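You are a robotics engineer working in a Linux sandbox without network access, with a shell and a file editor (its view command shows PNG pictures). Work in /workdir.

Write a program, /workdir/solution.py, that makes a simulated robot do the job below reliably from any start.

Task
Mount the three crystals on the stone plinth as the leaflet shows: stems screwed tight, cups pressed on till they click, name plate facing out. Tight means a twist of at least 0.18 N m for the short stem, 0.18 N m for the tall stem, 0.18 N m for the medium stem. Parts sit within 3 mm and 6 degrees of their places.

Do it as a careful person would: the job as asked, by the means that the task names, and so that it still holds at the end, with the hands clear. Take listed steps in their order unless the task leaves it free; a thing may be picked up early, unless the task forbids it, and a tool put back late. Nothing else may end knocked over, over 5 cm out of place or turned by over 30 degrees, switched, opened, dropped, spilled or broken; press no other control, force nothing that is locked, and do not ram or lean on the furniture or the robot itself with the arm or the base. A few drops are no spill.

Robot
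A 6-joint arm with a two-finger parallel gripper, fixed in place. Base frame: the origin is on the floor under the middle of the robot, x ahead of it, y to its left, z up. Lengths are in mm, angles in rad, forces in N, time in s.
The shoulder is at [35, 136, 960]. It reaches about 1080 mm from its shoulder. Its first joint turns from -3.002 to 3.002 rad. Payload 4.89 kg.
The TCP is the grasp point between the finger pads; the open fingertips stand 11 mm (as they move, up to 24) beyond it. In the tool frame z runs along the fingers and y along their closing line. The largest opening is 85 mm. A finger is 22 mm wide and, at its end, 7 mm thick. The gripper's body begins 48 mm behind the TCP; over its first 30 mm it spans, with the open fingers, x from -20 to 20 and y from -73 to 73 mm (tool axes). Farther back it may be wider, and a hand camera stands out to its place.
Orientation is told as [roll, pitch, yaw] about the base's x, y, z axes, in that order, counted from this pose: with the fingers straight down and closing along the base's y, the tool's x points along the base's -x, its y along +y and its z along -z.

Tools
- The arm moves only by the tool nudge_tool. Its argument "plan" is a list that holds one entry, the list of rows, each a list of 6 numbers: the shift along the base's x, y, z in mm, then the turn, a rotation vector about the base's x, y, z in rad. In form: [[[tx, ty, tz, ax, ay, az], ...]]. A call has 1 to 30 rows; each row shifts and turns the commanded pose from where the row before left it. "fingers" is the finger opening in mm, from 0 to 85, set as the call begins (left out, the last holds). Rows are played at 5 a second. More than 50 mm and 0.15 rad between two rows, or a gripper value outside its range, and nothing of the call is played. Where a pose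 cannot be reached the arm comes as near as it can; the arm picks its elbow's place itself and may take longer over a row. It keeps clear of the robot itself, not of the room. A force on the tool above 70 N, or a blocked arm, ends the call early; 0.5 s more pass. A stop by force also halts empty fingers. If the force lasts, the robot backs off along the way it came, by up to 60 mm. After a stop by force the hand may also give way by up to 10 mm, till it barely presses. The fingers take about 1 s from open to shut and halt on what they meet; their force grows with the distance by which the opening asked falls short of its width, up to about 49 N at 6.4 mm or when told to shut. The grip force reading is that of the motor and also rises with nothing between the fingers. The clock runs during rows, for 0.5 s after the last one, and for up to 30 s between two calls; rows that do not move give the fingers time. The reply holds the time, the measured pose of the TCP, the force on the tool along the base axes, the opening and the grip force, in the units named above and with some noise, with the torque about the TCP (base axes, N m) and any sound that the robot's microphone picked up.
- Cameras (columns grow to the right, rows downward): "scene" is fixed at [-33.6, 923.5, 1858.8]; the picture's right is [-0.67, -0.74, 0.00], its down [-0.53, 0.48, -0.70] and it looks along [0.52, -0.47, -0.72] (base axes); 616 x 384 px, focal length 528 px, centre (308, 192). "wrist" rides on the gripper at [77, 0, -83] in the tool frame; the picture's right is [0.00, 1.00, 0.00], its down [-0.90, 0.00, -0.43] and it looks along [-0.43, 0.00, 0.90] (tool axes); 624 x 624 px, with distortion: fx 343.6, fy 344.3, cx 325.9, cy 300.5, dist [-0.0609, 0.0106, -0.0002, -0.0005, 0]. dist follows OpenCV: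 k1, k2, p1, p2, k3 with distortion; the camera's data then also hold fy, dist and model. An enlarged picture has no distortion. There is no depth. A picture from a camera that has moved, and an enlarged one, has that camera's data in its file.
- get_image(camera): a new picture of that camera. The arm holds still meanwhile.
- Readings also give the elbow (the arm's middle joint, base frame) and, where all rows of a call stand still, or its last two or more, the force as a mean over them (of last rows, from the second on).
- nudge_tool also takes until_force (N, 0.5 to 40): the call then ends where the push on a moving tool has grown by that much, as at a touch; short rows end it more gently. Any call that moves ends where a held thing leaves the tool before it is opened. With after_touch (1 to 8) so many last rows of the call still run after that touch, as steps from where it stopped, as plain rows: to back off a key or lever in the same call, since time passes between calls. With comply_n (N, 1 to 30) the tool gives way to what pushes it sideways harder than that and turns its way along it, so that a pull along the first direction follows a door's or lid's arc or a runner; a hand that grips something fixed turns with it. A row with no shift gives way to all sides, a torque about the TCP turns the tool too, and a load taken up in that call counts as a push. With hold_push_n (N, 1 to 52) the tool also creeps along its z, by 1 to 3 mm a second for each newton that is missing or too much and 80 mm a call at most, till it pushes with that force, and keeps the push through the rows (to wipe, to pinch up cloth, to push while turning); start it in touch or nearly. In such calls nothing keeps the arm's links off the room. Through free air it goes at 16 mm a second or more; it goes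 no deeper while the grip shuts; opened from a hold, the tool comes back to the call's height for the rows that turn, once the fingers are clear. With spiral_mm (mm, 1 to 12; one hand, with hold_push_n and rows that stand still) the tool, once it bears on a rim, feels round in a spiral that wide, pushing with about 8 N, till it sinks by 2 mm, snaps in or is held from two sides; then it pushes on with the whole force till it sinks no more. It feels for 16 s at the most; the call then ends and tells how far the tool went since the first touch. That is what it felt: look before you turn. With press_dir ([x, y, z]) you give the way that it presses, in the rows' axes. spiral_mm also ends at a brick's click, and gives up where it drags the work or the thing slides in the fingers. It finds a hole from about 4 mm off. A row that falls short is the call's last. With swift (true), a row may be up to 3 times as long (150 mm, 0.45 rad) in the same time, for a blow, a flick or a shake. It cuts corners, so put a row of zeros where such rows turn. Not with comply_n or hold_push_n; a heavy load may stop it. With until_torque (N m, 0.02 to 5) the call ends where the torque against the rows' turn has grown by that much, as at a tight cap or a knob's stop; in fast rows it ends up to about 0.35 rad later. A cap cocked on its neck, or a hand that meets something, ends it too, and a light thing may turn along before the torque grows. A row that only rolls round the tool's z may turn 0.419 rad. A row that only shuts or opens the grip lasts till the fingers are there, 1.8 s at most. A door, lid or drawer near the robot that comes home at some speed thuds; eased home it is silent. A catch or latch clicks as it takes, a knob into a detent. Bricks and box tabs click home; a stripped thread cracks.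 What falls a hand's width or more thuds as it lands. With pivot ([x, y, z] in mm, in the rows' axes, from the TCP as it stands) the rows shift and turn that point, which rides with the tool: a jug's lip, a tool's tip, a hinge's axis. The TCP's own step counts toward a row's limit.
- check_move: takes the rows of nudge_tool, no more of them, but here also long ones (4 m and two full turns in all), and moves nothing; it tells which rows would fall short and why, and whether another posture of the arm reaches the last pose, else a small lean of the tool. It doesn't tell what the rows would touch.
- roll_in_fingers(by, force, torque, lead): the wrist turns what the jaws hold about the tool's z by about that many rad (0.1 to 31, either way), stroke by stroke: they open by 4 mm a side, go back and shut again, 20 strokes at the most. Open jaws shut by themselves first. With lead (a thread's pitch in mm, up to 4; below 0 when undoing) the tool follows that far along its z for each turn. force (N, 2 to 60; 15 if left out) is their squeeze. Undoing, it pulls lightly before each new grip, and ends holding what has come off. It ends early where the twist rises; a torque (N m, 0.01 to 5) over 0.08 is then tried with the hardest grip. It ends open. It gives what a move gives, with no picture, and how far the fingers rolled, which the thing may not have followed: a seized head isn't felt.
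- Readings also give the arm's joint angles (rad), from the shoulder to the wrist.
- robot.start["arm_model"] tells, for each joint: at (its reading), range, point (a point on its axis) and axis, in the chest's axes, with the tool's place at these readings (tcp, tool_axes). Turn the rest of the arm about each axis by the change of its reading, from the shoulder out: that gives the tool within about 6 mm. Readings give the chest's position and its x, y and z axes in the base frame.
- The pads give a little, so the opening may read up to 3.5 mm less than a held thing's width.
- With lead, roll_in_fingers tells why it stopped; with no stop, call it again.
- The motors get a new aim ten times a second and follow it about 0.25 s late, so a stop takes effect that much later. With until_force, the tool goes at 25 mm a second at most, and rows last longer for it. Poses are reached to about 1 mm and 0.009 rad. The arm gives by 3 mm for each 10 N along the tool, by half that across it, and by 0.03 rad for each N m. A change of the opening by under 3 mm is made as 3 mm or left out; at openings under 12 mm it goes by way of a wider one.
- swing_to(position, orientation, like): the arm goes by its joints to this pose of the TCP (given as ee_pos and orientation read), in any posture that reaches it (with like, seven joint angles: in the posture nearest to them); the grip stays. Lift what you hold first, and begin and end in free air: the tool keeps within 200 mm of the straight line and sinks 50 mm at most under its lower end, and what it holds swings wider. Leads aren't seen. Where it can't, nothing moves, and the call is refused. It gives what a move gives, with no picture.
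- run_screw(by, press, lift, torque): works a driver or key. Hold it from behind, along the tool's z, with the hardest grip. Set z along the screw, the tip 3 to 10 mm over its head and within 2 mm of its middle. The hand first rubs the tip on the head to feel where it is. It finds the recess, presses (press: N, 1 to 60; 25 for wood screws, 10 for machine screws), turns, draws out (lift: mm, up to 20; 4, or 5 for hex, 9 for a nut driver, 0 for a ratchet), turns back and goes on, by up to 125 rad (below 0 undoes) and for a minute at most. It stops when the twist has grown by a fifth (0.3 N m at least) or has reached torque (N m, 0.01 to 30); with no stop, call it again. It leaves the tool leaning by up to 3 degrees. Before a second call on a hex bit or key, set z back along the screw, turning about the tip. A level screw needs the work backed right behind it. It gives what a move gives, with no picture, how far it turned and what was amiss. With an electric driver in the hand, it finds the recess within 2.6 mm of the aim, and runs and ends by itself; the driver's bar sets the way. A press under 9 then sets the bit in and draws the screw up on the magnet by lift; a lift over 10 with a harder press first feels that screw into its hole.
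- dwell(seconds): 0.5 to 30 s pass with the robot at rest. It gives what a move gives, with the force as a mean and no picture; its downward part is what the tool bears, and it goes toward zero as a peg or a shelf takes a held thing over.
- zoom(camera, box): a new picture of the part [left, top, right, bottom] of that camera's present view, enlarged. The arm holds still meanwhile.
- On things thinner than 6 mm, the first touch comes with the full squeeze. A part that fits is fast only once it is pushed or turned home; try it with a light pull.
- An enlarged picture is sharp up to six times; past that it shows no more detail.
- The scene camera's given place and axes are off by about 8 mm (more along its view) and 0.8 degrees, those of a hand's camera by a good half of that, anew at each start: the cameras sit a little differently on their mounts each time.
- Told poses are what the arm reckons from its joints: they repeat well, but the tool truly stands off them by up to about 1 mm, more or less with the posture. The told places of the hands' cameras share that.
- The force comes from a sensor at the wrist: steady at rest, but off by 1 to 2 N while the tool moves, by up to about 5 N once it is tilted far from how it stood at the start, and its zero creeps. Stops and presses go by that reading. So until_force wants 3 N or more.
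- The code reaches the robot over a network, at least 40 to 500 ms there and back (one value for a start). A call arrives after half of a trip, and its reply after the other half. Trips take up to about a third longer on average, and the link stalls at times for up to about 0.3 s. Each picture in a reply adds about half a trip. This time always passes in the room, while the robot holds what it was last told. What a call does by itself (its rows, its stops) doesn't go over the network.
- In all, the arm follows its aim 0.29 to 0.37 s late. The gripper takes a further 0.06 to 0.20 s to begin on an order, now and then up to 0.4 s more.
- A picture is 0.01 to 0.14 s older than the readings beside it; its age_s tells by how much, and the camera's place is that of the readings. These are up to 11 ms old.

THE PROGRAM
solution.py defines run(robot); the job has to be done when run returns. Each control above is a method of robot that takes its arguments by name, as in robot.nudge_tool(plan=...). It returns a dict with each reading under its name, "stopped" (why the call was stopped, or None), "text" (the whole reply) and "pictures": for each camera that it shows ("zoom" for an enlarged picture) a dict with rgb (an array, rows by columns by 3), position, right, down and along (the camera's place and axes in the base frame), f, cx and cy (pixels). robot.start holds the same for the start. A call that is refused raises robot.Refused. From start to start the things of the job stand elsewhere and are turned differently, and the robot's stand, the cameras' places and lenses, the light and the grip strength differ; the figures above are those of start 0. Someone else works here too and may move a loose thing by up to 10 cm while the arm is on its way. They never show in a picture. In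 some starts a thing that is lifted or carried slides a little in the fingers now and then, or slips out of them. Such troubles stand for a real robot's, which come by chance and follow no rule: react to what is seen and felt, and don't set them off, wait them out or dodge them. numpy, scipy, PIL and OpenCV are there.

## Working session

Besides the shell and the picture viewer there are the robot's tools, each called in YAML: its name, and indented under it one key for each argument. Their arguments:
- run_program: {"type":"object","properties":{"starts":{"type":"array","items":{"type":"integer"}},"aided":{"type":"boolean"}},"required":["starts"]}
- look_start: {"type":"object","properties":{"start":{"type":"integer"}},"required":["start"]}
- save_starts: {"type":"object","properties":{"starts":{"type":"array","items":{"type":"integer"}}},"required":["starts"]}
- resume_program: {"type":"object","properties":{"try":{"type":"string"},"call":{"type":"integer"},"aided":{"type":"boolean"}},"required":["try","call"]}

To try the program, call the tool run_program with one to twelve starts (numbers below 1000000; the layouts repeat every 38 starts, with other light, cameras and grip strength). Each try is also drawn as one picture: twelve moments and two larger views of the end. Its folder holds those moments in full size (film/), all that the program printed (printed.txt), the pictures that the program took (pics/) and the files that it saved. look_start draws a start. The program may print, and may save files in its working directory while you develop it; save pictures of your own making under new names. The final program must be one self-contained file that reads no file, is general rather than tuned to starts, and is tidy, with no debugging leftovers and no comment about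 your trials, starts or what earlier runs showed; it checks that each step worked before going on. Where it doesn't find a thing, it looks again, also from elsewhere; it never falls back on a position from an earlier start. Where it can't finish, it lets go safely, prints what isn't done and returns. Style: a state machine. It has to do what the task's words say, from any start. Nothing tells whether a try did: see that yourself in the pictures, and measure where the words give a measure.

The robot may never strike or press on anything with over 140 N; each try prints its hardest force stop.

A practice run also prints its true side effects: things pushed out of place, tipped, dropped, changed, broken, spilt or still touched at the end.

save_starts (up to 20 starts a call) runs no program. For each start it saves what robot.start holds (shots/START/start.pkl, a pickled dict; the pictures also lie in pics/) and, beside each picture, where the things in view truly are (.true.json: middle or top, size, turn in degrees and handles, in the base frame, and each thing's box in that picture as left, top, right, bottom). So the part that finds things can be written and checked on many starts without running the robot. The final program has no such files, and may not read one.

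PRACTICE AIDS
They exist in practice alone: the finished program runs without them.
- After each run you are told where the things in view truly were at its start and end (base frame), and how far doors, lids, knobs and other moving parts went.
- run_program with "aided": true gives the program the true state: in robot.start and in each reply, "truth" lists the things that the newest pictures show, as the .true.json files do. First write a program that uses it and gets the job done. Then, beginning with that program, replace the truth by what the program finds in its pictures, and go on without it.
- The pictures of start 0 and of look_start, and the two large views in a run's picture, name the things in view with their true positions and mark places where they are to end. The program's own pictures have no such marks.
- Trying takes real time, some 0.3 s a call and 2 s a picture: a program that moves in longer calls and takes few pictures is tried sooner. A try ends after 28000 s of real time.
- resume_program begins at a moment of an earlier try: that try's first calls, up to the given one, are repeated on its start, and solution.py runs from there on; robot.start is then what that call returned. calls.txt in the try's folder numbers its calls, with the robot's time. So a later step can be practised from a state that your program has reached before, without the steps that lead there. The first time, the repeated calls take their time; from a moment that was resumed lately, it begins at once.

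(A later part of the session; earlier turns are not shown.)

```bash
cd /workdir && cat src/a* src/b* src/c*
```

```text
"""Mounts three crystals on a stone plinth, as the leaflet shows.

The hand camera is calibrated on the plinth, and every thing is found by fitting its
known outline to several pictures. Grips and paths are planned against a model of what
was seen. A state machine (class Job) takes the steps of the leaflet in their order.
Lengths are in mm, angles in rad, forces in N.
"""
import collections
import contextlib
import functools
import itertools

import cv2
import numpy as np
from scipy import ndimage
from scipy.spatial.transform import Rotation

X, Y, Z = np.eye(3)
FINGERS_DOWN = np.diag([-1.0, 1.0, -1.0])


class Trouble(Exception):
    """A step did not work; it may be tried again."""


class Lost(Trouble):
    """A thing is not where it was believed to be; near is where it was last known."""

    def __init__(self, text, near=None):
        super().__init__(text)
        self.near = near


# ---------------------------------------------------------------- geometry

def unit(v):
    return v / (np.linalg.norm(v, axis=-1, keepdims=True) + 1e-12)


def turn(vector):
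    """Rotation matrix of a rotation vector."""
    return cv2.Rodrigues(np.asarray(vector, float))[0]


def turn_vector(matrix):
    return Rotation.from_matrix(matrix).as_rotvec()


def angle_between(a, b):
    return float(np.arccos(np.clip(unit(a) @ unit(b), -1, 1)))


def wrapped(angle, period=2 * np.pi):
    return (angle + period / 2) % period - period / 2


def heading(yaw):
    return np.array([np.cos(yaw), np.sin(yaw), 0.0])


def yaw_of(v):
    return float(np.arctan2(v[1], v[0]))


def turn_onto(a, b):
    """The shortest rotation that takes direction a to direction b."""
    return turn(unit(np.cross(a, b)) * angle_between(a, b))


class Pose:
    """A place p and axes R (as columns). pose @ other chains two poses."""

    def __init__(self, p=(0, 0, 0), R=np.eye(3)):
        self.p = np.array(p, float)
        self.R = np.array(R, float)

    def __matmul__(self, other):
        return Pose(self.at(other.p), self.R @ other.R)

    def inverse(self):
        return Pose(-self.p @ self.R, self.R.T)

    def at(self, local):
        return np.asarray(local) @ self.R.T + self.p

    def local(self, points):
        return (np.asarray(points) - self.p) @ self.R

    def shifted(self, by):
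        return Pose(self.p + by, self.R)

    def turned(self, matrix, about):
        return Pose(about + matrix @ (self.p - about), matrix @ self.R)

    @property
    def axis(self):
        return self.R[:, 2]


def level_pose(p, yaw):
    return Pose(p, turn(yaw * Z))


class Kinematics:
    """Closed-form joint angles for the elbow-up posture, with lengths from the arm model."""

    def __init__(self, start):
        model = start["arm_model"]
        used = [0, 1, 3, 4, 5, 6]
        point = np.array(model["point"])[used]
        axis = np.array(model["axis"])[used]
        self.limits = np.array(model["range"])[used]
        self.base = point[0] + start["chest position"]
        self.upper = np.linalg.norm(np.cross(point[2] - point[1], axis[1]))
        self.fore = np.linalg.norm(np.cross(point[3] - point[2], axis[1]))
        self.aside = (point[4] - point[0]) @ axis[1]
        self.wrist = abs((point[5] - point[4]) @ axis[4])
        self.hand = (np.array(model["tcp"]) - point[4]) @ axis[5]

    def joints(self, tool):
        """The six joint angles, or None out of reach."""
        w = tool.p - self.hand * tool.axis - self.base
        radius = np.hypot(w[0], w[1])
        if radius < 1.5 * self.aside:
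            return None
        swing = yaw_of(w) - np.arcsin(self.aside / radius)
        m = turn(-swing * Z) @ tool.R @ FINGERS_DOWN
        pitch = np.arctan2(m[0, 2], m[2, 2])
        out = w @ heading(swing) - self.wrist * np.cos(pitch)
        up = w[2] + self.wrist * np.sin(pitch)
        bend = (out ** 2 + up ** 2 - self.upper ** 2 - self.fore ** 2) / (2 * self.upper * self.fore)
        if abs(bend) > 1:
            return None
        elbow = np.arccos(bend)
        lift = np.arctan2(out, up) - np.arctan2(self.fore * np.sin(elbow), self.upper + self.fore * bend)
        return np.array([swing, lift, elbow, lift + elbow - pitch,
                         np.pi / 2 + np.arcsin(np.clip(m[1, 2], -1, 1)), -np.arctan2(m[1, 0], m[1, 1])])

    def easy_joints(self, tool, spare=1.0):
        """The joint angles if they keep away from limits and singular postures, else None."""
        q = self.joints(tool)
        if q is None or abs(q[4] - np.pi / 2) > 1.4 - 0.15 * spare:
            return None
        margin = spare * np.array([0.1, 0.1, 0.3, 0.15, 0.1, 0.1])
        return q if np.all((q > self.limits[:, 0] + margin) & (q < self.limits[:, 1] - margin)) else None

    @staticmethod
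    def wrist_angles(q):
        """The hand's pitch, side lean and spin relative to the arm's plane."""
        return np.array([q[1] + q[2] - q[3], np.pi / 2 - q[4], -q[5]])

    def posed(self, point, wrist, local=(0, 0, 0)):
        """The tool pose with these wrist angles that puts a point of the tool frame at point."""
        R = turn(wrist[0] * Y) @ turn(wrist[1] * X) @ turn(wrist[2] * Z) @ FINGERS_DOWN
        aside = self.aside + R[1] @ (self.hand * Z + local)
        away = point - self.base
        R = turn((yaw_of(away) - np.arcsin(np.clip(aside / np.hypot(*away[:2]), -1, 1))) * Z) @ R
        return Pose(point - R @ local, R)

    def link_balls(self, q):
        """Balls (x, y, z, radius) that cover the forearm and the wrist."""
        frame = level_pose(self.base, q[0])
        elbow = self.upper * np.array([np.sin(q[1]), 0, np.cos(q[1])])
        wrist = elbow + self.fore * np.array([np.sin(q[1] + q[2]), 0, np.cos(q[1] + q[2])])
        onward = turn((q[1] + q[2] - q[3]) * Y)[:, 0]
        centres = [wrist + t * (elbow - wrist) for t in np.linspace(0, 1, 8)]
        centres += [wrist + y * Y for y in (-20, 45, 90, self.aside)]
        centres += [wrist + self.aside * Y + t * onward for t in (-25, 50)]
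        return np.column_stack([frame.at(centres), np.full(len(centres), 48.0)])


# ---------------------------------------------------------------- shapes
# An outline is an array of rows (point, tangent, weight) in the thing's own frame.
# A solid is a row (centre, half sizes, 1 for an upright cylinder or 0 for a box).

def line(a, b, step, weight=1.0):
    a, b = np.array(a, float), np.array(b, float)
    length = np.linalg.norm(b - a)
    n = max(1, round(length / step))
    t = (np.arange(n)[:, None] + 0.5) / n
    return np.column_stack([a + t * (b - a), np.tile([*unit(b - a), weight * length / (n * step)], (n, 1))])


def loop(corners, step):
    return np.vstack([line(a, b, step) for a, b in zip(corners, corners[1:] + corners[:1])])


def rectangle(hx, hy, z, step, y=0.0):
    return loop([(-hx, y - hy, z), (hx, y - hy, z), (hx, y + hy, z), (-hx, y + hy, z)], step)


def circle(centre, radius, step):
    n = max(8, round(2 * np.pi * radius / step))
    a = (np.arange(n) + 0.5) * 2 * np.pi / n
    out = np.column_stack([np.cos(a), np.sin(a), np.zeros(n)])
    return np.column_stack([np.add(centre, radius * out), np.cross(Z, out), np.ones(n)])


def box(hx, hy, z0, z1, x=0.0, y=0.0):
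    return [x, y, (z0 + z1) / 2, hx, hy, (z1 - z0) / 2, 0]


def cylinder(radius, z0, z1, x=0.0, y=0.0):
    return [x, y, (z0 + z1) / 2, radius, radius, (z1 - z0) / 2, 1]


class Facets:
    """The edges of a convex body, each given by its ends and the normals of its two faces."""

    def __init__(self, sides, step):
        lines = [line(a, b, step) for a, b, _ in sides]
        self.edges = np.vstack(lines)
        self.faces = np.repeat([faces for _, _, faces in sides], [len(points) for points in lines], axis=0)

    def outline(self, eye):
        edges = self.edges.copy()
        faces = (np.einsum("nij,nj->ni", self.faces, eye - edges[:, :3]) > 0).sum(1)
        edges[:, 6] *= np.array([0.0, 1.0, 0.3])[faces]
        return edges[faces > 0]


class Flat:
    """A thing that stands level and shows the same edges from anywhere above."""

    def __init__(self, edges, solids, colour, patch):
        self.edges = np.vstack(edges)
        self.solids = np.array(solids, float)
        self.colour = colour
        self.patch = np.array(patch, float)
        self.middle = self.patch.mean(0)
        self.size = self.radius = np.linalg.norm(self.edges[:, :3] - self.middle, axis=1).max()

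    def outline(self, eye):
        return self.edges


class Slab(Flat):
    """A thin plate that stands on its long edge, with its faces toward y."""

    def __init__(self, hx, hy, height, colour):
        sides = []
        for a, b, c in ((X, Y, Z), (Y, Z, X), (Z, X, Y)):
            for u, v in itertools.product((-b, b), (-c, c)):
                ends = (np.array([-a, a]) + u + v + Z) * [hx, hy, height / 2]
                sides.append((*ends, (u, v)))
        self.facets = Facets(sides, 2)
        super().__init__([self.facets.edges], [box(hx, hy, 0, height)], colour,
                         [(x, 0, 0.6 * height + z) for x, z, _ in sheet(hx - 3, 0.3 * height, 0)])

    def outline(self, eye):
        return self.facets.outline(eye)


class Turned:
    """A solid of revolution about z, given by its profile (radius, height) from the foot up."""

    STEP = 1.6
    symmetry = None

    def __init__(self, profile, solids, colour):
        self.profile = np.array(profile, float)
        self.solids = np.array(solids, float)
        self.colour = colour
        self.radius, self.height = self.profile.max(0)
        self.middle = self.height / 2 * Z
        self.size = np.hypot(self.radius, self.height / 2)
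        section = np.zeros((int(4 * self.height) + 9, int(8 * self.radius) + 17), np.uint8)
        self._middle = section.shape[1] // 2
        both = np.vstack([self.profile, self.profile[::-1] * [-1, 1]])
        cv2.fillPoly(section, [np.rint(4 * both + [self._middle, 4]).astype(np.int32)], 1)
        self._section = cv2.erode(section, np.ones((5, 5), np.uint8))
        cloud = np.random.default_rng(0).uniform([-self.radius, -self.radius, 0],
                                                 [self.radius, self.radius, self.height], (900, 3))
        self.patch = cloud[self._inside(cloud)][:120]
        self._cache = {}

    def _inside(self, points):
        rows, columns = self._section.shape
        r = np.rint(4 * np.hypot(points[..., 0], points[..., 1])).astype(int) + self._middle
        z = np.rint(4 * points[..., 2]).astype(int) + 4
        return self._section[np.clip(z, 0, rows - 1), np.minimum(r, columns - 1)] > 0

    def unhidden(self, edges, eye):
        ray = unit(eye - edges[:, :3])[:, None] * np.arange(1.0, 70.0, 0.8)[:, None]
        return edges[~self._inside(edges[:, None, :3] + ray).any(1)]

    def _outline_from(self, eye):
        """Silhouettes and creases for an eye in the x-z plane."""
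        normals = unit(np.diff(self.profile, axis=0))[:, ::-1] * [1, -1]
        pieces = []
        for k, (nr, nz) in enumerate(normals):
            (r0, z0), (r1, z1) = self.profile[k:k + 2]
            c = (nr * r0 - nz * (eye[2] - z0)) / (nr * eye[0] + 1e-9)
            if abs(c) < 1:
                for s in np.sqrt(1 - c * c) * np.array([-1, 1]):
                    pieces.append(line((r0 * c, r0 * s, z0), (r1 * c, r1 * s, z1), self.STEP))
            if k > 0:
                ring = circle((0, 0, z0), r0, self.STEP)
                sight = np.column_stack([eye[0] * ring[:, 0] / r0 - r0, np.full(len(ring), eye[2] - z0)])
                faces = (sight @ normals[k - 1:k + 1].T > 0).sum(1)
                crease = 0.35 if normals[k - 1] @ normals[k] < 0.8 else 0.0
                ring[:, 6] = np.array([0.0, 1.0, crease])[faces]
                pieces.append(ring[ring[:, 6] > 0])
        return self.unhidden(np.vstack(pieces), eye)

    def outline(self, eye):
        middle = self.height / 2 * Z
        key = round(angle_between(eye - middle, Z) / 0.04), round(2 * np.log2(np.linalg.norm(eye - middle)))
        if key not in self._cache:
            self._cache[key] = self._outline_from(middle + 2 ** (key[1] / 2) * turn(0.04 * key[0] * Y)[:, 2])
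        edges, spin = self._cache[key], turn(-yaw_of(eye) * Z)
        return np.column_stack([edges[:, :3] @ spin, edges[:, 3:6] @ spin, edges[:, 6]])


class Ball(Turned):
    def __init__(self, radius, colour):
        a = np.linspace(0, np.pi, 13)
        super().__init__(radius * np.column_stack([np.sin(a), 1 - np.cos(a)]),
                         [cylinder(radius, 0.3 * radius, 1.7 * radius), cylinder(0.7 * radius, 0, 2 * radius)], colour)

    def outline(self, eye):
        sight = eye - self.radius * Z
        near = self.radius ** 2 / np.linalg.norm(sight)
        ring = circle((0, 0, near), np.sqrt(self.radius ** 2 - near ** 2), self.STEP)
        R = turn_onto(Z, sight)
        return np.column_stack([ring[:, :3] @ R.T + self.radius * Z, ring[:, 3:6] @ R.T, ring[:, 6]])


class Clawed(Turned):
    """A cup with six prongs, one of them toward its x."""

    symmetry = np.pi / 3

    def outline(self, eye):
        prongs = []
        for out in map(heading, np.arange(6) * self.symmetry):
            a, b = 20.5 * out + 23.5 * Z, 26.3 * out + 33.5 * Z
            side = 1.3 * unit(np.cross(b - a, eye - a))
            prongs += [line(a + side, b + side, 2.3, 1.3), line(a - side, b - side, 2.3, 1.3)]
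        return np.vstack([super().outline(eye), self.unhidden(np.vstack(prongs), eye)])


class Pointed(Turned):
    """A six-sided prism with a point, one corner toward its x."""

    symmetry = np.pi / 3

    def __init__(self, radius, shoulder, height, colour):
        super().__init__([(0, 0), (0.9 * radius, 0), (0.9 * radius, shoulder), (0, height)],
                         [cylinder(0.95 * radius, 0, shoulder + 5), cylinder(0.6 * radius, shoulder, height)], colour)
        low = [radius * heading(k * self.symmetry) for k in range(6)]
        high = [p + shoulder * Z for p in low]
        wall = [heading((k - 0.5) * self.symmetry) for k in range(6)]
        roof = [np.cross(high[k] - high[k - 1], height * Z - high[k]) for k in range(6)]
        self.facets = Facets([side for k in range(6) for side in (
            (low[k - 1], low[k], (-Z, wall[k])), (high[k - 1], high[k], (wall[k], roof[k])),
            (low[k - 1], high[k - 1], (wall[k - 1], wall[k])), (high[k - 1], height * Z, (roof[k - 1], roof[k])))],
            self.STEP)

    def outline(self, eye):
        return self.facets.outline(eye)


def stem(length):
    top = length - 9
    return Turned([(0, 0), (14.5, 0), (14.5, 14), (7, 19), (7, top - 21.5), (12.5, top - 18), (12.5, top - 7),
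                   (7.2, top - 4), (8, top), (4, top), (4, length - 1.5), (2.8, length), (0, length)],
                  [cylinder(14.5, 0, 15), cylinder(11, 15, 18), cylinder(7.5, 0, top),
                   cylinder(12.5, top - 19.5, top - 5.5), cylinder(4, top, length)], "brass")


def cup(radius, height, kind=Turned, more=()):
    return kind([(0, 0), (8, 0), (8, 9.5), (radius, 9.5), (radius, height), (radius - 2, height),
< truncated lines 374-541 >
...ool.at(hull), rim)
        return view

    @property
    def camera(self):
        return self.told @ self.optics.offset

    @property
    def tool(self):
        return self.told @ CAMERA.inverse()

    def hide(self, corners, rim=1):
        """Leaves out what a convex body covers."""
        polygon = [cv2.convexHull(np.int32(np.clip(self.project(corners), -30000, 30000)))]
        cv2.fillPoly(self.free, polygon, 0)
        cv2.polylines(self.free, polygon, True, 0, rim)

    def project(self, points):
        q = self.camera.local(points)
        return q[..., :2] / np.maximum(q[..., 2:], 1.0) * self.focal + self.centre

    def sees(self, points):
        seen = sample(self.free, self.project(points)) > 0
        return seen & ~self.screens.hide(points, self.camera.p) if self.screens else seen

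    def grain(self, point):
        """Millimetres per pixel at a point."""
        return self.camera.local(point)[2] / self.focal

    def tones(self):
        """Per pixel: log brightness and two log colour ratios."""
        r, g, b = cv2.split(np.log(cv2.GaussianBlur(np.float32(self.rgb), (0, 0), self.blur) + 12))
        return cv2.merge([(r + g + b) / 3, r - b, g - (r + b) / 2])

    def _slopes(self):
        """Per pixel: edge strength over the noise, and the edge normal's doubled angle as cosine and sine."""
        image = cv2.GaussianBlur(self.tones() * np.float32([1.0, 1.2, 1.5]), (0, 0), 0.6)
        gx, gy = cv2.Scharr(image, -1, 1, 0, scale=1 / 32), cv2.Scharr(image, -1, 0, 1, scale=1 / 32)
        c, s = sum(cv2.split(gx * gx - gy * gy)), 2 * sum(cv2.split(gx * gy))
        power = np.hypot(c, s) + 1e-12
        strength = np.sqrt(power)
        noise = 0.006 + 3 * np.median(strength[self.free > 0][::7]) if self.free.any() else 1.0
        return np.minimum(strength / np.float32(noise), 127), c / power, s / power

    def _edges(self):
        return np.int16(256 * cv2.merge(self._slopes()))

    def edges(self, uv):
        return np.moveaxis(sample(self._edges, uv), -1, 0) / np.float32(256)

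    def colour_map(self, kind):
        """Per pixel, from 0 to 255: how well it has the colour of this kind of thing."""
        if kind not in self._colours:
            light, warm, green = cv2.split(cv2.GaussianBlur(self.tones(), (0, 0), 0.8))
            warm, green = warm - float(self.optics.tint[0]), green - float(self.optics.tint[1])
            grey = ramp(np.abs(warm), 0.24, 0.12) * ramp(np.abs(green), 0.1, 0.05)
            glare = ramp(light, 5.3, 5.4)
            bench = light[(grey > 0.8) & (self.free > 0) & (glare == 0)]
            light = light - (np.median(bench) if len(bench) > 2000 else np.median(light))
            self._colours = dict(list(self._colours.items())[-1:])
            self._colours[kind] = np.uint8(255 * {
                "bench": lambda: grey * ramp(light, 0.42, 0.3) * (1 - glare),
                "white": lambda: ramp(np.abs(warm), 0.35, 0.2) * ramp(np.abs(green), 0.1, 0.05) * ramp(light, 0, 0.25),
                "stone": lambda: ramp(warm, 0.75, 0.55) * ramp(light, 0, 0.25),
                "wood": lambda: ramp(warm, 0.3, 0.5),
                "brass": lambda: np.maximum(ramp(warm, 0.15, 0.45), np.maximum(glare, ramp(light, 0.45, 0.6))),
                "pink": lambda: ramp(green, -0.03, -0.08) * ramp(warm, 0.0, 0.08) * ramp(light, -0.6, -0.3),
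                "violet": lambda: ramp(green, -0.08, -0.2) * ramp(warm, 0.15, 0.0),
                "black": lambda: ramp(light, -0.2, -0.6),
            }[kind]())
        return self._colours[kind]

    def colour(self, kind, points):
        """From 0 to 1: how well points have the colour of this kind of thing."""
        return sample(self.colour_map(kind), self.project(points)) / np.float32(255)

    def plumb(self, level, grain):
        """The picture as a camera looking straight down would see it, grain mm per pixel at that level."""
        key = round(level), grain
        if key not in self._plumb:
            camera = self.camera
            focal = (camera.p[2] - level) / grain
            rows, columns = self.free.shape
            to_ray = FINGERS_DOWN @ camera.R @ np.array([[1, 0, -self.centre[0]], [0, 1, -self.centre[1]],
                                                         [0, 0, self.focal]])
            rays = np.array([[0, 0, 1], [columns, 0, 1], [0, rows, 1], [columns, rows, 1]]) @ to_ray.T
            corners = focal * np.clip(rays[:, :2] / np.maximum(rays[:, 2:], 1e-3), -1.8, 1.8)
            centre, size = -corners.min(0), tuple(int(n) + 2 for n in np.ptp(corners, axis=0))
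            warp = np.array([[focal, 0, centre[0]], [0, focal, centre[1]], [0, 0, 1]]) @ to_ray
            rgb = cv2.GaussianBlur(self.rgb, (0, 0), np.hypot(self.blur, 0.35 * self.focal / focal))
            optics = Optics()
            optics.tint = self.optics.tint
            self._plumb = {key: View(cv2.warpPerspective(rgb, warp, size, borderMode=cv2.BORDER_REPLICATE),
                                     cv2.warpPerspective(self.free, warp, size, flags=cv2.INTER_NEAREST),
                                     Pose(camera.p, FINGERS_DOWN), focal, centre, optics, 0.1)}
        return self._plumb[key]

    def edge_votes(self):
        """For each edge direction, in hundredths: how well an edge of that direction is found near each pixel."""
        strength, c, s = self._slopes()
        ridge = ramp(strength / (cv2.dilate(strength, np.ones((3, 3))) + 1e-6), 0.55, 0.85)
        sure = ridge * strength ** 2 / (strength ** 2 + 1)
        votes = []
        for a in np.arange(self.BINS) * 2 * np.pi / self.BINS:
            vote = np.float32(sure * ramp(c * np.cos(a) + s * np.sin(a), 0.45, 0.9))
            votes.append(cv2.GaussianBlur(cv2.dilate(vote, np.ones((3, 3))), (0, 0), 0.9))
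        return np.int8(np.rint(100 * (np.array(votes) - 0.7 * np.mean(votes, axis=0))))


def best_views(views, points, count):
    """Up to count views that show most of the points, from directions as different as possible."""
    middle = np.mean(points, axis=0)
    shares = [view.sees(points).mean() for view in views]
    left = [(view, share, unit(view.camera.p - middle)) for view, share in zip(views, shares) if share > 0.4]
    chosen = []

    def worth(entry):
        view, share, ray = entry
        apart = min([angle_between(ray, other[2]) for other in chosen], default=0.5)
        return share ** 2 * ray[2] / np.sqrt(view.grain(middle)) * (0.05 + min(apart, 0.5))

    while left and len(chosen) < count:
        chosen.append(left.pop(int(np.argmax([worth(entry) for entry in left]))))
    return [entry[0] for entry in chosen]


# ---------------------------------------------------------------- fitting outlines

class Trace:
    """The edges that one view shows within reach (mm) of each point of a thing's outline."""

    def __init__(self, view, shape, pose, reach):
        camera = view.camera
        outline = shape.outline(pose.local(camera.p))
        outline = outline[view.sees(pose.at(outline[:, :3]))]
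        self.view, self.count = view, len(outline)
        if not self.count:
            return
        self.points = pose.at(outline[:, :3])
        across = np.cross(unit(self.points - camera.p), outline[:, 3:6] @ pose.R.T)
        self.weights = outline[:, 6] * np.linalg.norm(across, axis=1)
        self.normals = unit(across)
        self.grain = view.grain(self.points.mean(0))
        step = max(0.7 * self.grain, reach / 24)
        steps = step * np.arange(-int(reach / step) - 2, int(reach / step) + 3)
        uv = view.project(self.points)
        per_mm = view.project(self.points + self.normals) - uv
        strength, c, s = view.edges(uv[:, None] + steps[:, None] * per_mm[:, None])
        seen = self.normals @ camera.R
        angle = 2 * np.arctan2(seen[:, 1:2], seen[:, :1])
        aligned = ramp(c * np.cos(angle) + s * np.sin(angle), 0.55, 0.93)[:, 1:-1]
        before, here, after = strength[:, :-2], strength[:, 1:-1], strength[:, 2:]
        peak = (here > before) & (here >= after)
        self.sure = peak * aligned * here ** 2 / (here ** 2 + 1)
        self.pull = self.sure * np.sqrt(np.minimum(here, 9.0))
        self.offsets = steps[1:-1] + peak * step * 0.5 * (before - after) / np.minimum(before - 2 * here + after, -1e-6)

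    def _near(self, moved, spread):
        return np.exp(-0.5 * ((self.offsets - moved) / max(spread, 0.8 * self.grain)) ** 2)

    def targets(self, moved, spread):
        """Where the edges draw each point along its normal, and how firmly."""
        pull = self.pull * self._near(moved[:, None], spread)
        total = pull.sum(1) + 1e-9
        firm = self.weights * total / (total + 0.3) / max(spread, 0.8 * self.grain) ** 2
        return (pull * self.offsets).sum(1) / total, firm

    def found(self, spread):
        return self.weights @ (self.sure * self._near(0.0, spread)).max(1)

    def lever(self, about):
        """Motion of the points along their normals per shift and per turn about a point."""
        return np.hstack([self.normals, np.cross(self.points - about, self.normals)])


def apart(shape, a, b):
    """How far any part of a thing moves from one pose to the other."""
    return np.linalg.norm(a.at(shape.patch) - b.at(shape.patch), axis=1).max()


def traces(views, shape, pose, reach):
    return [trace for trace in (Trace(view, shape, pose, reach) for view in views) if trace.count > 5]


def solve(found, levers, spread, give):
    """The small motion that lays the outlines on the edges; give is how far each unknown may go."""
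    step = np.zeros(len(give))
    for _ in range(4):
        matrix, vector = np.diag(1 / (np.square(give) + 1e-14)), np.zeros(len(give))
        for trace, lever in zip(found, levers):
            target, firm = trace.targets(lever @ step, spread)
            matrix += 0.1 * lever.T @ (firm[:, None] * lever)
            vector += 0.1 * lever.T @ (firm * target)
        step = np.linalg.solve(matrix, vector)
    return step


LEVEL = (5, 5, 0, 0, 0, 0.2)
UPRIGHT = (5, 5, 5, 0, 0, 0.2)
FREE = (5, 5, 5, 0.15, 0.15, 0.15)


def fit(shape, pose, views, give, spreads=(2.5, 1.5, 0.9, 0.5, 0.3), axes=np.eye(3)):
    """Refines a thing's pose; give holds the freedom of its shifts and turns along the axes."""
    basis = np.kron(np.eye(2), axes)
    for spread in spreads:
        middle = pose.at(shape.patch.mean(0))
        found = traces(views, shape, pose, 3 * spread)
        step = basis @ solve(found, [trace.lever(middle) @ basis for trace in found], spread, give)
        pose = pose.turned(turn(step[3:]), middle).shifted(step[:3])
    return pose


def calibrate(optics, plinth, views):
    """Fits the plinth's pose and the camera's offset on its mount together."""
    for spread in (6, 5, 4, 3, 2, 1.5, 1, 0.7, 0.5, 0.5, 0.4):
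        found = traces(views, SHAPES["plinth"], plinth, 3 * spread)
        levers = [np.hstack([t.lever(plinth.p), -t.lever(t.view.camera.p) @ np.kron(np.eye(2), t.view.camera.R)])
                  for t in found]
        step = solve(found, levers, spread, (8, 8, 2, 0, 0, 0.1, 4, 4, 4, 0.008, 0.008, 0.008))
        plinth = plinth.turned(turn(step[3:6]), plinth.p).shifted(step[:3])
        optics.offset = optics.offset @ Pose(step[6:9], turn(step[9:]))
    return plinth


def likeness(shape, pose, views, spread=0.6, least=1.0):
    """From 0 to 1: how much of the outline shows there, in the right colour and in at least so many views."""
    found = traces(views, shape, pose, 3 * spread)
    if not found:
        return 0.0
    edge = sum(trace.found(spread) for trace in found) / (sum(trace.weights.sum() for trace in found) + 3)
    patch = pose.at(shape.patch)
    tones = np.concatenate([t.view.colour(shape.colour, patch)[t.view.sees(patch)] for t in found])
    return float(edge * ramp(tones.sum() / (len(tones) + 1e-6), 0.15, 0.7) * min(1.0, len(tones) / len(patch) / least))


def sweep(shape, views, spots, attitudes, grain, keep, count=4, allowed=lambda pose: True):
    """Tries the thing at all spots (n x 3) in all attitudes (poses relative to a spot); the best poses."""
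    scores = np.zeros((len(attitudes), len(spots)), np.float32)
    size = np.abs(shape.patch - shape.patch.mean(0)).max()
    tiles = np.unique(np.floor(spots[:, :2] / (70 * grain)), axis=0, return_inverse=True)[1].ravel()
    for tile in np.unique(tiles):
        members = np.flatnonzero(tiles == tile)
        middle = spots[members].mean(0)
        around = np.vstack([spots[members][::1 + len(members) // 20] + size * d for d in (X, -X, Y, -Y)])
        votes, seen = np.zeros((2, len(attitudes), len(members)))
        for view in best_views(views, around, count):
            view = view.plumb(middle[2], grain)
            eye, (rows, columns) = view.camera.p, view.free.shape
            table, tone = view.edge_votes * (view.free > 0), view.colour_map(shape.colour) * view.free
            for k, attitude in enumerate(attitudes):
                pose = attitude.shifted(middle)
                outline = shape.outline(pose.local(eye))
                outline = outline[::1 + len(outline) // 70]
                points, patch = pose.at(outline[:, :3]), pose.at(shape.patch[::1 + len(shape.patch) // 14])
                uv = view.project(points)
                along = view.project(points + outline[:, 3:6] @ pose.R.T) - uv
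                weights = outline[:, 6] * np.linalg.norm(along, axis=1)
                bins = np.rint(np.arctan2(along[:, 0], -along[:, 1]) / np.pi * view.BINS).astype(int) % view.BINS
                shifts = np.rint((spots[members] - middle)[:, :2] * [-1, 1] / view.grain(patch.mean(0))).astype(int)
                pixels = np.rint(np.vstack([uv, view.project(patch)])).astype(int)
                u = np.clip(shifts[:, :1] + pixels[:, 0], 0, columns - 1)
                index = np.clip(shifts[:, 1:] + pixels[:, 1], 0, rows - 1) * columns + u
                edge = table.take(index[:, :len(uv)] + bins * rows * columns) @ (0.01 * weights / weights.sum())
                shown = view.free.take(index[:, len(uv):]).mean(1)
                votes[k] += edge * ramp(tone.take(index[:, len(uv):]).mean(1) / (255 * shown + 1e-6), 0.1, 0.8)
                seen[k] += shown
        scores[:, members] = votes / (seen + 0.3)
    best, tried = [], []
    column = 0 if isinstance(shape, Flat) else 2
    while len(best) < keep and len(tried) < 6 * keep and scores.size and scores.max() > 0.08:
        k, n = np.unravel_index(np.argmax(scores), scores.shape)
        pose = attitudes[k].shifted(spots[n])
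        tried.append(n)
        best += [pose] * int(allowed(pose))
        away = np.linalg.norm(spots - spots[n], axis=1) / grain
        alike = [other.R[:, column] @ pose.R[:, column] > 0.9 for other in attitudes]
        scores[np.ix_(alike, away < 6)] = 0
        if np.sum(away[tried] < 14) >= 3:
            scores[:, away < 14] = 0
    return best
```

```bash
cd /workdir && sed -n 200,330p src/b*; sed -n 1,45p src/c*
```

```text
def cup(radius, height, kind=Turned, more=()):
    return kind([(0, 0), (8, 0), (8, 9.5), (radius, 9.5), (radius, height), (radius - 2, height),
                 (radius - 2, CUP_FLOOR), (0, CUP_FLOOR)],
                [cylinder(8, 0, 10), cylinder(radius, 9.5, height), *more], "brass")


def sheet(hx, hy, z):
    return [(x, y, z) for x in np.linspace(-hx, hx, 8) for y in np.linspace(-hy, hy, 5)]


BENCH_HEIGHT = 740.0  # the usual height of a bench; the calibration measures the true one
PLINTH_TOP, STUD_TOP, STUD_Y, STUD_PITCH = 34.0, 49.0, 14.0, 80.0
SLOT_Y, SLOT_TOP = -36.0, 42.0
PLATE_THICKNESS, BOARD_TOP, REST_TOP, CUP_FLOOR, PIN_LENGTH = 5.0, 10.0, 19.0, 14.0, 9.0
STUDS = (-STUD_PITCH, 0.0, STUD_PITCH)
HOLDER_Y = 75.0
HOLDER = Pose((0, HOLDER_Y, BOARD_TOP))
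HALF_TURN = level_pose((0, 0, 0), np.pi)
STEMS = ("short stem", "tall stem", "medium stem")
CUPS = ("claw cup", "deep cup", "wide cup")
CRYSTALS = ("rose quartz ball", "amethyst point", "selenite tower")
FIXTURES = ("crystal board", "peg board", "plate rest")
TOPS = {"peg board": BOARD_TOP, "crystal board": BOARD_TOP, "plate rest": BOARD_TOP, "plinth": PLINTH_TOP + 3}
PEGS = list(itertools.product((-35, 35), (-65, 0, 65)))
RINGS = [(0, 9, 24), (-35, -60, 18), (35, -60, 18)]
LEAFLET = Flat([loop([(-210, -96, 3), (210, -96, 3), (210, 54, 265), (-210, 54, 265)], 10)],
               [box(210, 96 - 4.7 * k, 0, 16.6 * (k + 1), y=4.7 * k) for k in range(16)], "white",
               [(x, 75 * t - 21, 134 + 131 * t) for x, t, _ in sheet(195, 0.9, 0)])

SHAPES = {
    "plinth": Flat([rectangle(130, 50, PLINTH_TOP, 4), rectangle(49, 5, SLOT_TOP, 4, SLOT_Y)]
                   + [circle((x, STUD_Y, STUD_TOP), 3.3, 2) for x in STUDS],
                   [box(130, 50, 0, PLINTH_TOP), box(49, 5, 0, SLOT_TOP, y=SLOT_Y)]
                   + [cylinder(4, 0, STUD_TOP, x, STUD_Y) for x in STUDS], "stone", sheet(120, 42, PLINTH_TOP)),
    "leaflet": LEAFLET,
    "other leaflet": LEAFLET,
    "peg board": Flat([rectangle(70, 100, BOARD_TOP, 5)] + [circle((x, y, 19), 4, 3) for x, y in PEGS],
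                      [box(70, 100, 0, BOARD_TOP)] + [cylinder(4.5, 0, 19, x, y) for x, y in PEGS],
                      "wood", sheet(62, 92, BOARD_TOP)),
    "crystal board": Flat([rectangle(70, 100, BOARD_TOP, 5), rectangle(45, 1.5, 40, 5, HOLDER_Y)]
                          + [circle((x, y, 18), r - 3, 5) for x, y, r in RINGS],
                          [box(70, 100, 0, BOARD_TOP), box(50, 5.5, 0, 18, y=HOLDER_Y)]
                          + [cylinder(r, 0, 18, x, y) for x, y, r in RINGS], "wood", sheet(62, 62, BOARD_TOP)),
    "plate rest": Flat([rectangle(85, 30, 9, 5)], [box(85, 30, 0, 10)] + [box(5, 30, 0, REST_TOP, x) for x in (-55, 55)],
                       "wood", sheet(80, 25, 9)),
    "step plate": Flat([rectangle(110, 22, PLATE_THICKNESS, 4)]
                       + [circle((x, 0, PLATE_THICKNESS), 4.8, 2) for x in STUDS],
                       [box(110, 22, 0, PLATE_THICKNESS)], "brass", sheet(104, 17, PLATE_THICKNESS)),
    "name plate": Flat([rectangle(45, 1.5, 30, 2)], [box(45, 1.5, 0, 30)], "black",
                       [(x, 0, 19 + z) for x, z, _ in sheet(42, 8, 0)]),
    "short stem": stem(54),
    "tall stem": stem(109),
    "medium stem": stem(79),
    "claw cup": cup(20, 22, Clawed, [cylinder(1.3, z - 2, z + 2, *(r * heading(k * np.pi / 3))[:2]) for k in range(6)
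                                     for r, z in ((21, 24), (23.5, 28.5), (26, 32.5))]),
    "deep cup": cup(16, 32),
    "wide cup": cup(22, 21),
    "rose quartz ball": Ball(24, "pink"),
    "amethyst point": Pointed(13, 58, 76, "violet"),
    "selenite tower": Turned([(0, 0), (18, 0), (19, 1), (18.8, 30.5), (15.5, 32.5), (15, 47), (11.5, 49), (11, 59),
                              (7, 61), (6, 68.3), (0, 68.3)],
                             [cylinder(19, 0, 32), cylinder(15.5, 0, 48), cylinder(11.5, 0, 60), cylinder(7, 0, 68)],
                             "white"),
}

# Where each part's foot belongs in the plinth's frame, in the leaflet's order.
SEATS = {"step plate": np.array([0, STUD_Y, PLINTH_TOP])}
SEATS |= {name: np.array([x, STUD_Y, PLINTH_TOP + PLATE_THICKNESS]) for name, x in zip(STEMS, STUDS)}
SEATS |= {name: SEATS[under] + (SHAPES[under].height - PIN_LENGTH) * Z for name, under in zip(CUPS, STEMS)}
SEATS |= {name: SEATS[under] + CUP_FLOOR * Z for name, under in zip(CRYSTALS, CUPS)}
SEATS["rose quartz ball"] += 2 * Z  # the ball rests on the prongs
SEATS["name plate"] = np.array([0, SLOT_Y, PLINTH_TOP])


# ---------------------------------------------------------------- the hand

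CAMERA = Pose((77, 0, -82.1), np.array([[0, 1, 0], [-0.9028, 0, -0.43], [-0.43, 0, 0.9028]]).T)


def fingertip(gap):
    """How far the fingertips stand beyond the TCP at this opening."""
    return np.sqrt(57.5 ** 2 - (gap / 2 - 5.5) ** 2) - 33.0


@functools.lru_cache(64)
def hand_balls(gap):
    """Balls (x, y, z, radius) in the tool frame that cover the hand with a safe margin."""
    tip, half = fingertip(gap), gap / 2
    side = [(x, half + y, tip - z, 1.2) for x in (-11, -5.5, 0, 5.5, 11) for y in (0, 7.5)
            for z in (0, 6, 12, 19, 26, 33)]
    side += [(x, half + 10.5, tip - z, 5.5) for x in (-4, 4) for z in (10, 17, 24, 31, 38)]
    side += [(x, half + y, tip - 49, 14) for x in (-6, 6) for y in (13, 22)]
    for t in (0.33, 0.67, 1.0):
        side.append((0, half + 24 + t * (35 - half), tip - 49 - t * (tip + 30), 15))
        side += [(x, 14 + (1 - t) * half, tip - 49 - t * (tip + 23), 12) for x in (-12, 12)]
    side += [(0, 18, -69, 24), (0, 35, -90, 24), (20, 20, -110, 16), (-20, 20, -110, 16)]
    middle = [(86.5, 0, -97, 26), (60, 0, -108, 19), (35, 0, -113, 19), (-40, 0, -95, 26), (-40, 0, -110, 26)]
    middle += [(0, 0, -z, 47) for z in range(130, 280, 28)]
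    return np.vstack([side, np.array(side) * [1, -1, 1, 1], middle])


def hand_hulls(gap):
    """Corner points of the pieces of the hand that the camera sees."""
    tip, half = fingertip(gap), gap / 2

    def block(x, ys, zs):
        return np.array(list(itertools.product((-x, x), ys, zs)), float)

    knuckle = block(16, (half + 1, half + 31), (tip - 58, tip - 38))
    side = [block(11, (half, half + 7.5), (tip - 38, tip)), block(8, (half + 7, half + 15), (tip - 40, tip - 6)),
            np.vstack([knuckle, block(20, (5, 67), (-70, -75))])]
    return side + [hull * [1, -1, 1] for hull in side] + [block(20, (-42, 42), (-46, -75))]


def moved_balls(pose, balls):
    return np.column_stack([pose.at(balls[:, :3]), balls[:, 3]])


@functools.cache
def skin_balls(shape):
    """Small balls all over a thing, in its own frame."""
    points = []
    for x, y, z, hx, hy, hz, is_round in shape.solids:
        for level in np.linspace(z - hz, z + hz, int(hz / 6) + 2):
            ring = circle((0, 0, level), hx, 10) if is_round else rectangle(hx, hy, level, 8)
            points.append(ring[:, :3] + [x, y, 0])
    points = np.vstack(points)
    return np.column_stack([points, np.full(len(points), 0.5)])


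# ---------------------------------------------------------------- pictures

def ramp(value, zero, one):
    return np.clip((value - zero) / (one - zero), 0, 1)


def sample(image, uv):
    """Values of an image at the points uv (n x 2 or n x m x 2); 0 outside it."""
    grid = np.asarray(uv, np.float32).reshape(len(uv), -1, 2)
    return cv2.remap(image, grid, None, cv2.INTER_LINEAR).reshape(uv.shape[:-1] + image.shape[2:])


class Optics:
    """What is learnt about the hand camera: its offset on the mount and the bench's tint in it."""

    def __init__(self):
        self.offset = Pose()
        self.tint = np.zeros(2)


class View:
    """One picture without distortion, and the maps made from it. These are kept in whole numbers, to save room."""

    BINS = 8

    def __init__(self, rgb, free, told, focal, centre, optics, blur=0.7):
        self.rgb, self.free, self.told, self.blur = rgb, free, told, blur
        self.focal, self.centre, self.optics = focal, np.array(centre), optics
        self.screens = None
        self._colours, self._plumb = {}, {}

    @classmethod
    def of(cls, picture, optics, gap):
        rgb = np.uint8(picture["rgb"])
        axes = Rotation.from_matrix(np.column_stack([picture[k] for k in ("right", "down", "along")])).as_matrix()
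        view = cls(rgb, np.ones(rgb.shape[:2], np.uint8), Pose(picture["position"], axes),
                   picture["f"], (picture["cx"] - 0.5, picture["cy"] - 0.5), optics)
        rim = round(view.focal * (0.02 if optics.offset.p.any() else 0.1))
        for hull in hand_hulls(gap):
            view.hide(view.tool.at(hull), rim)
        return view

    @property
    def camera(self):
        return self.told @ self.optics.offset
```

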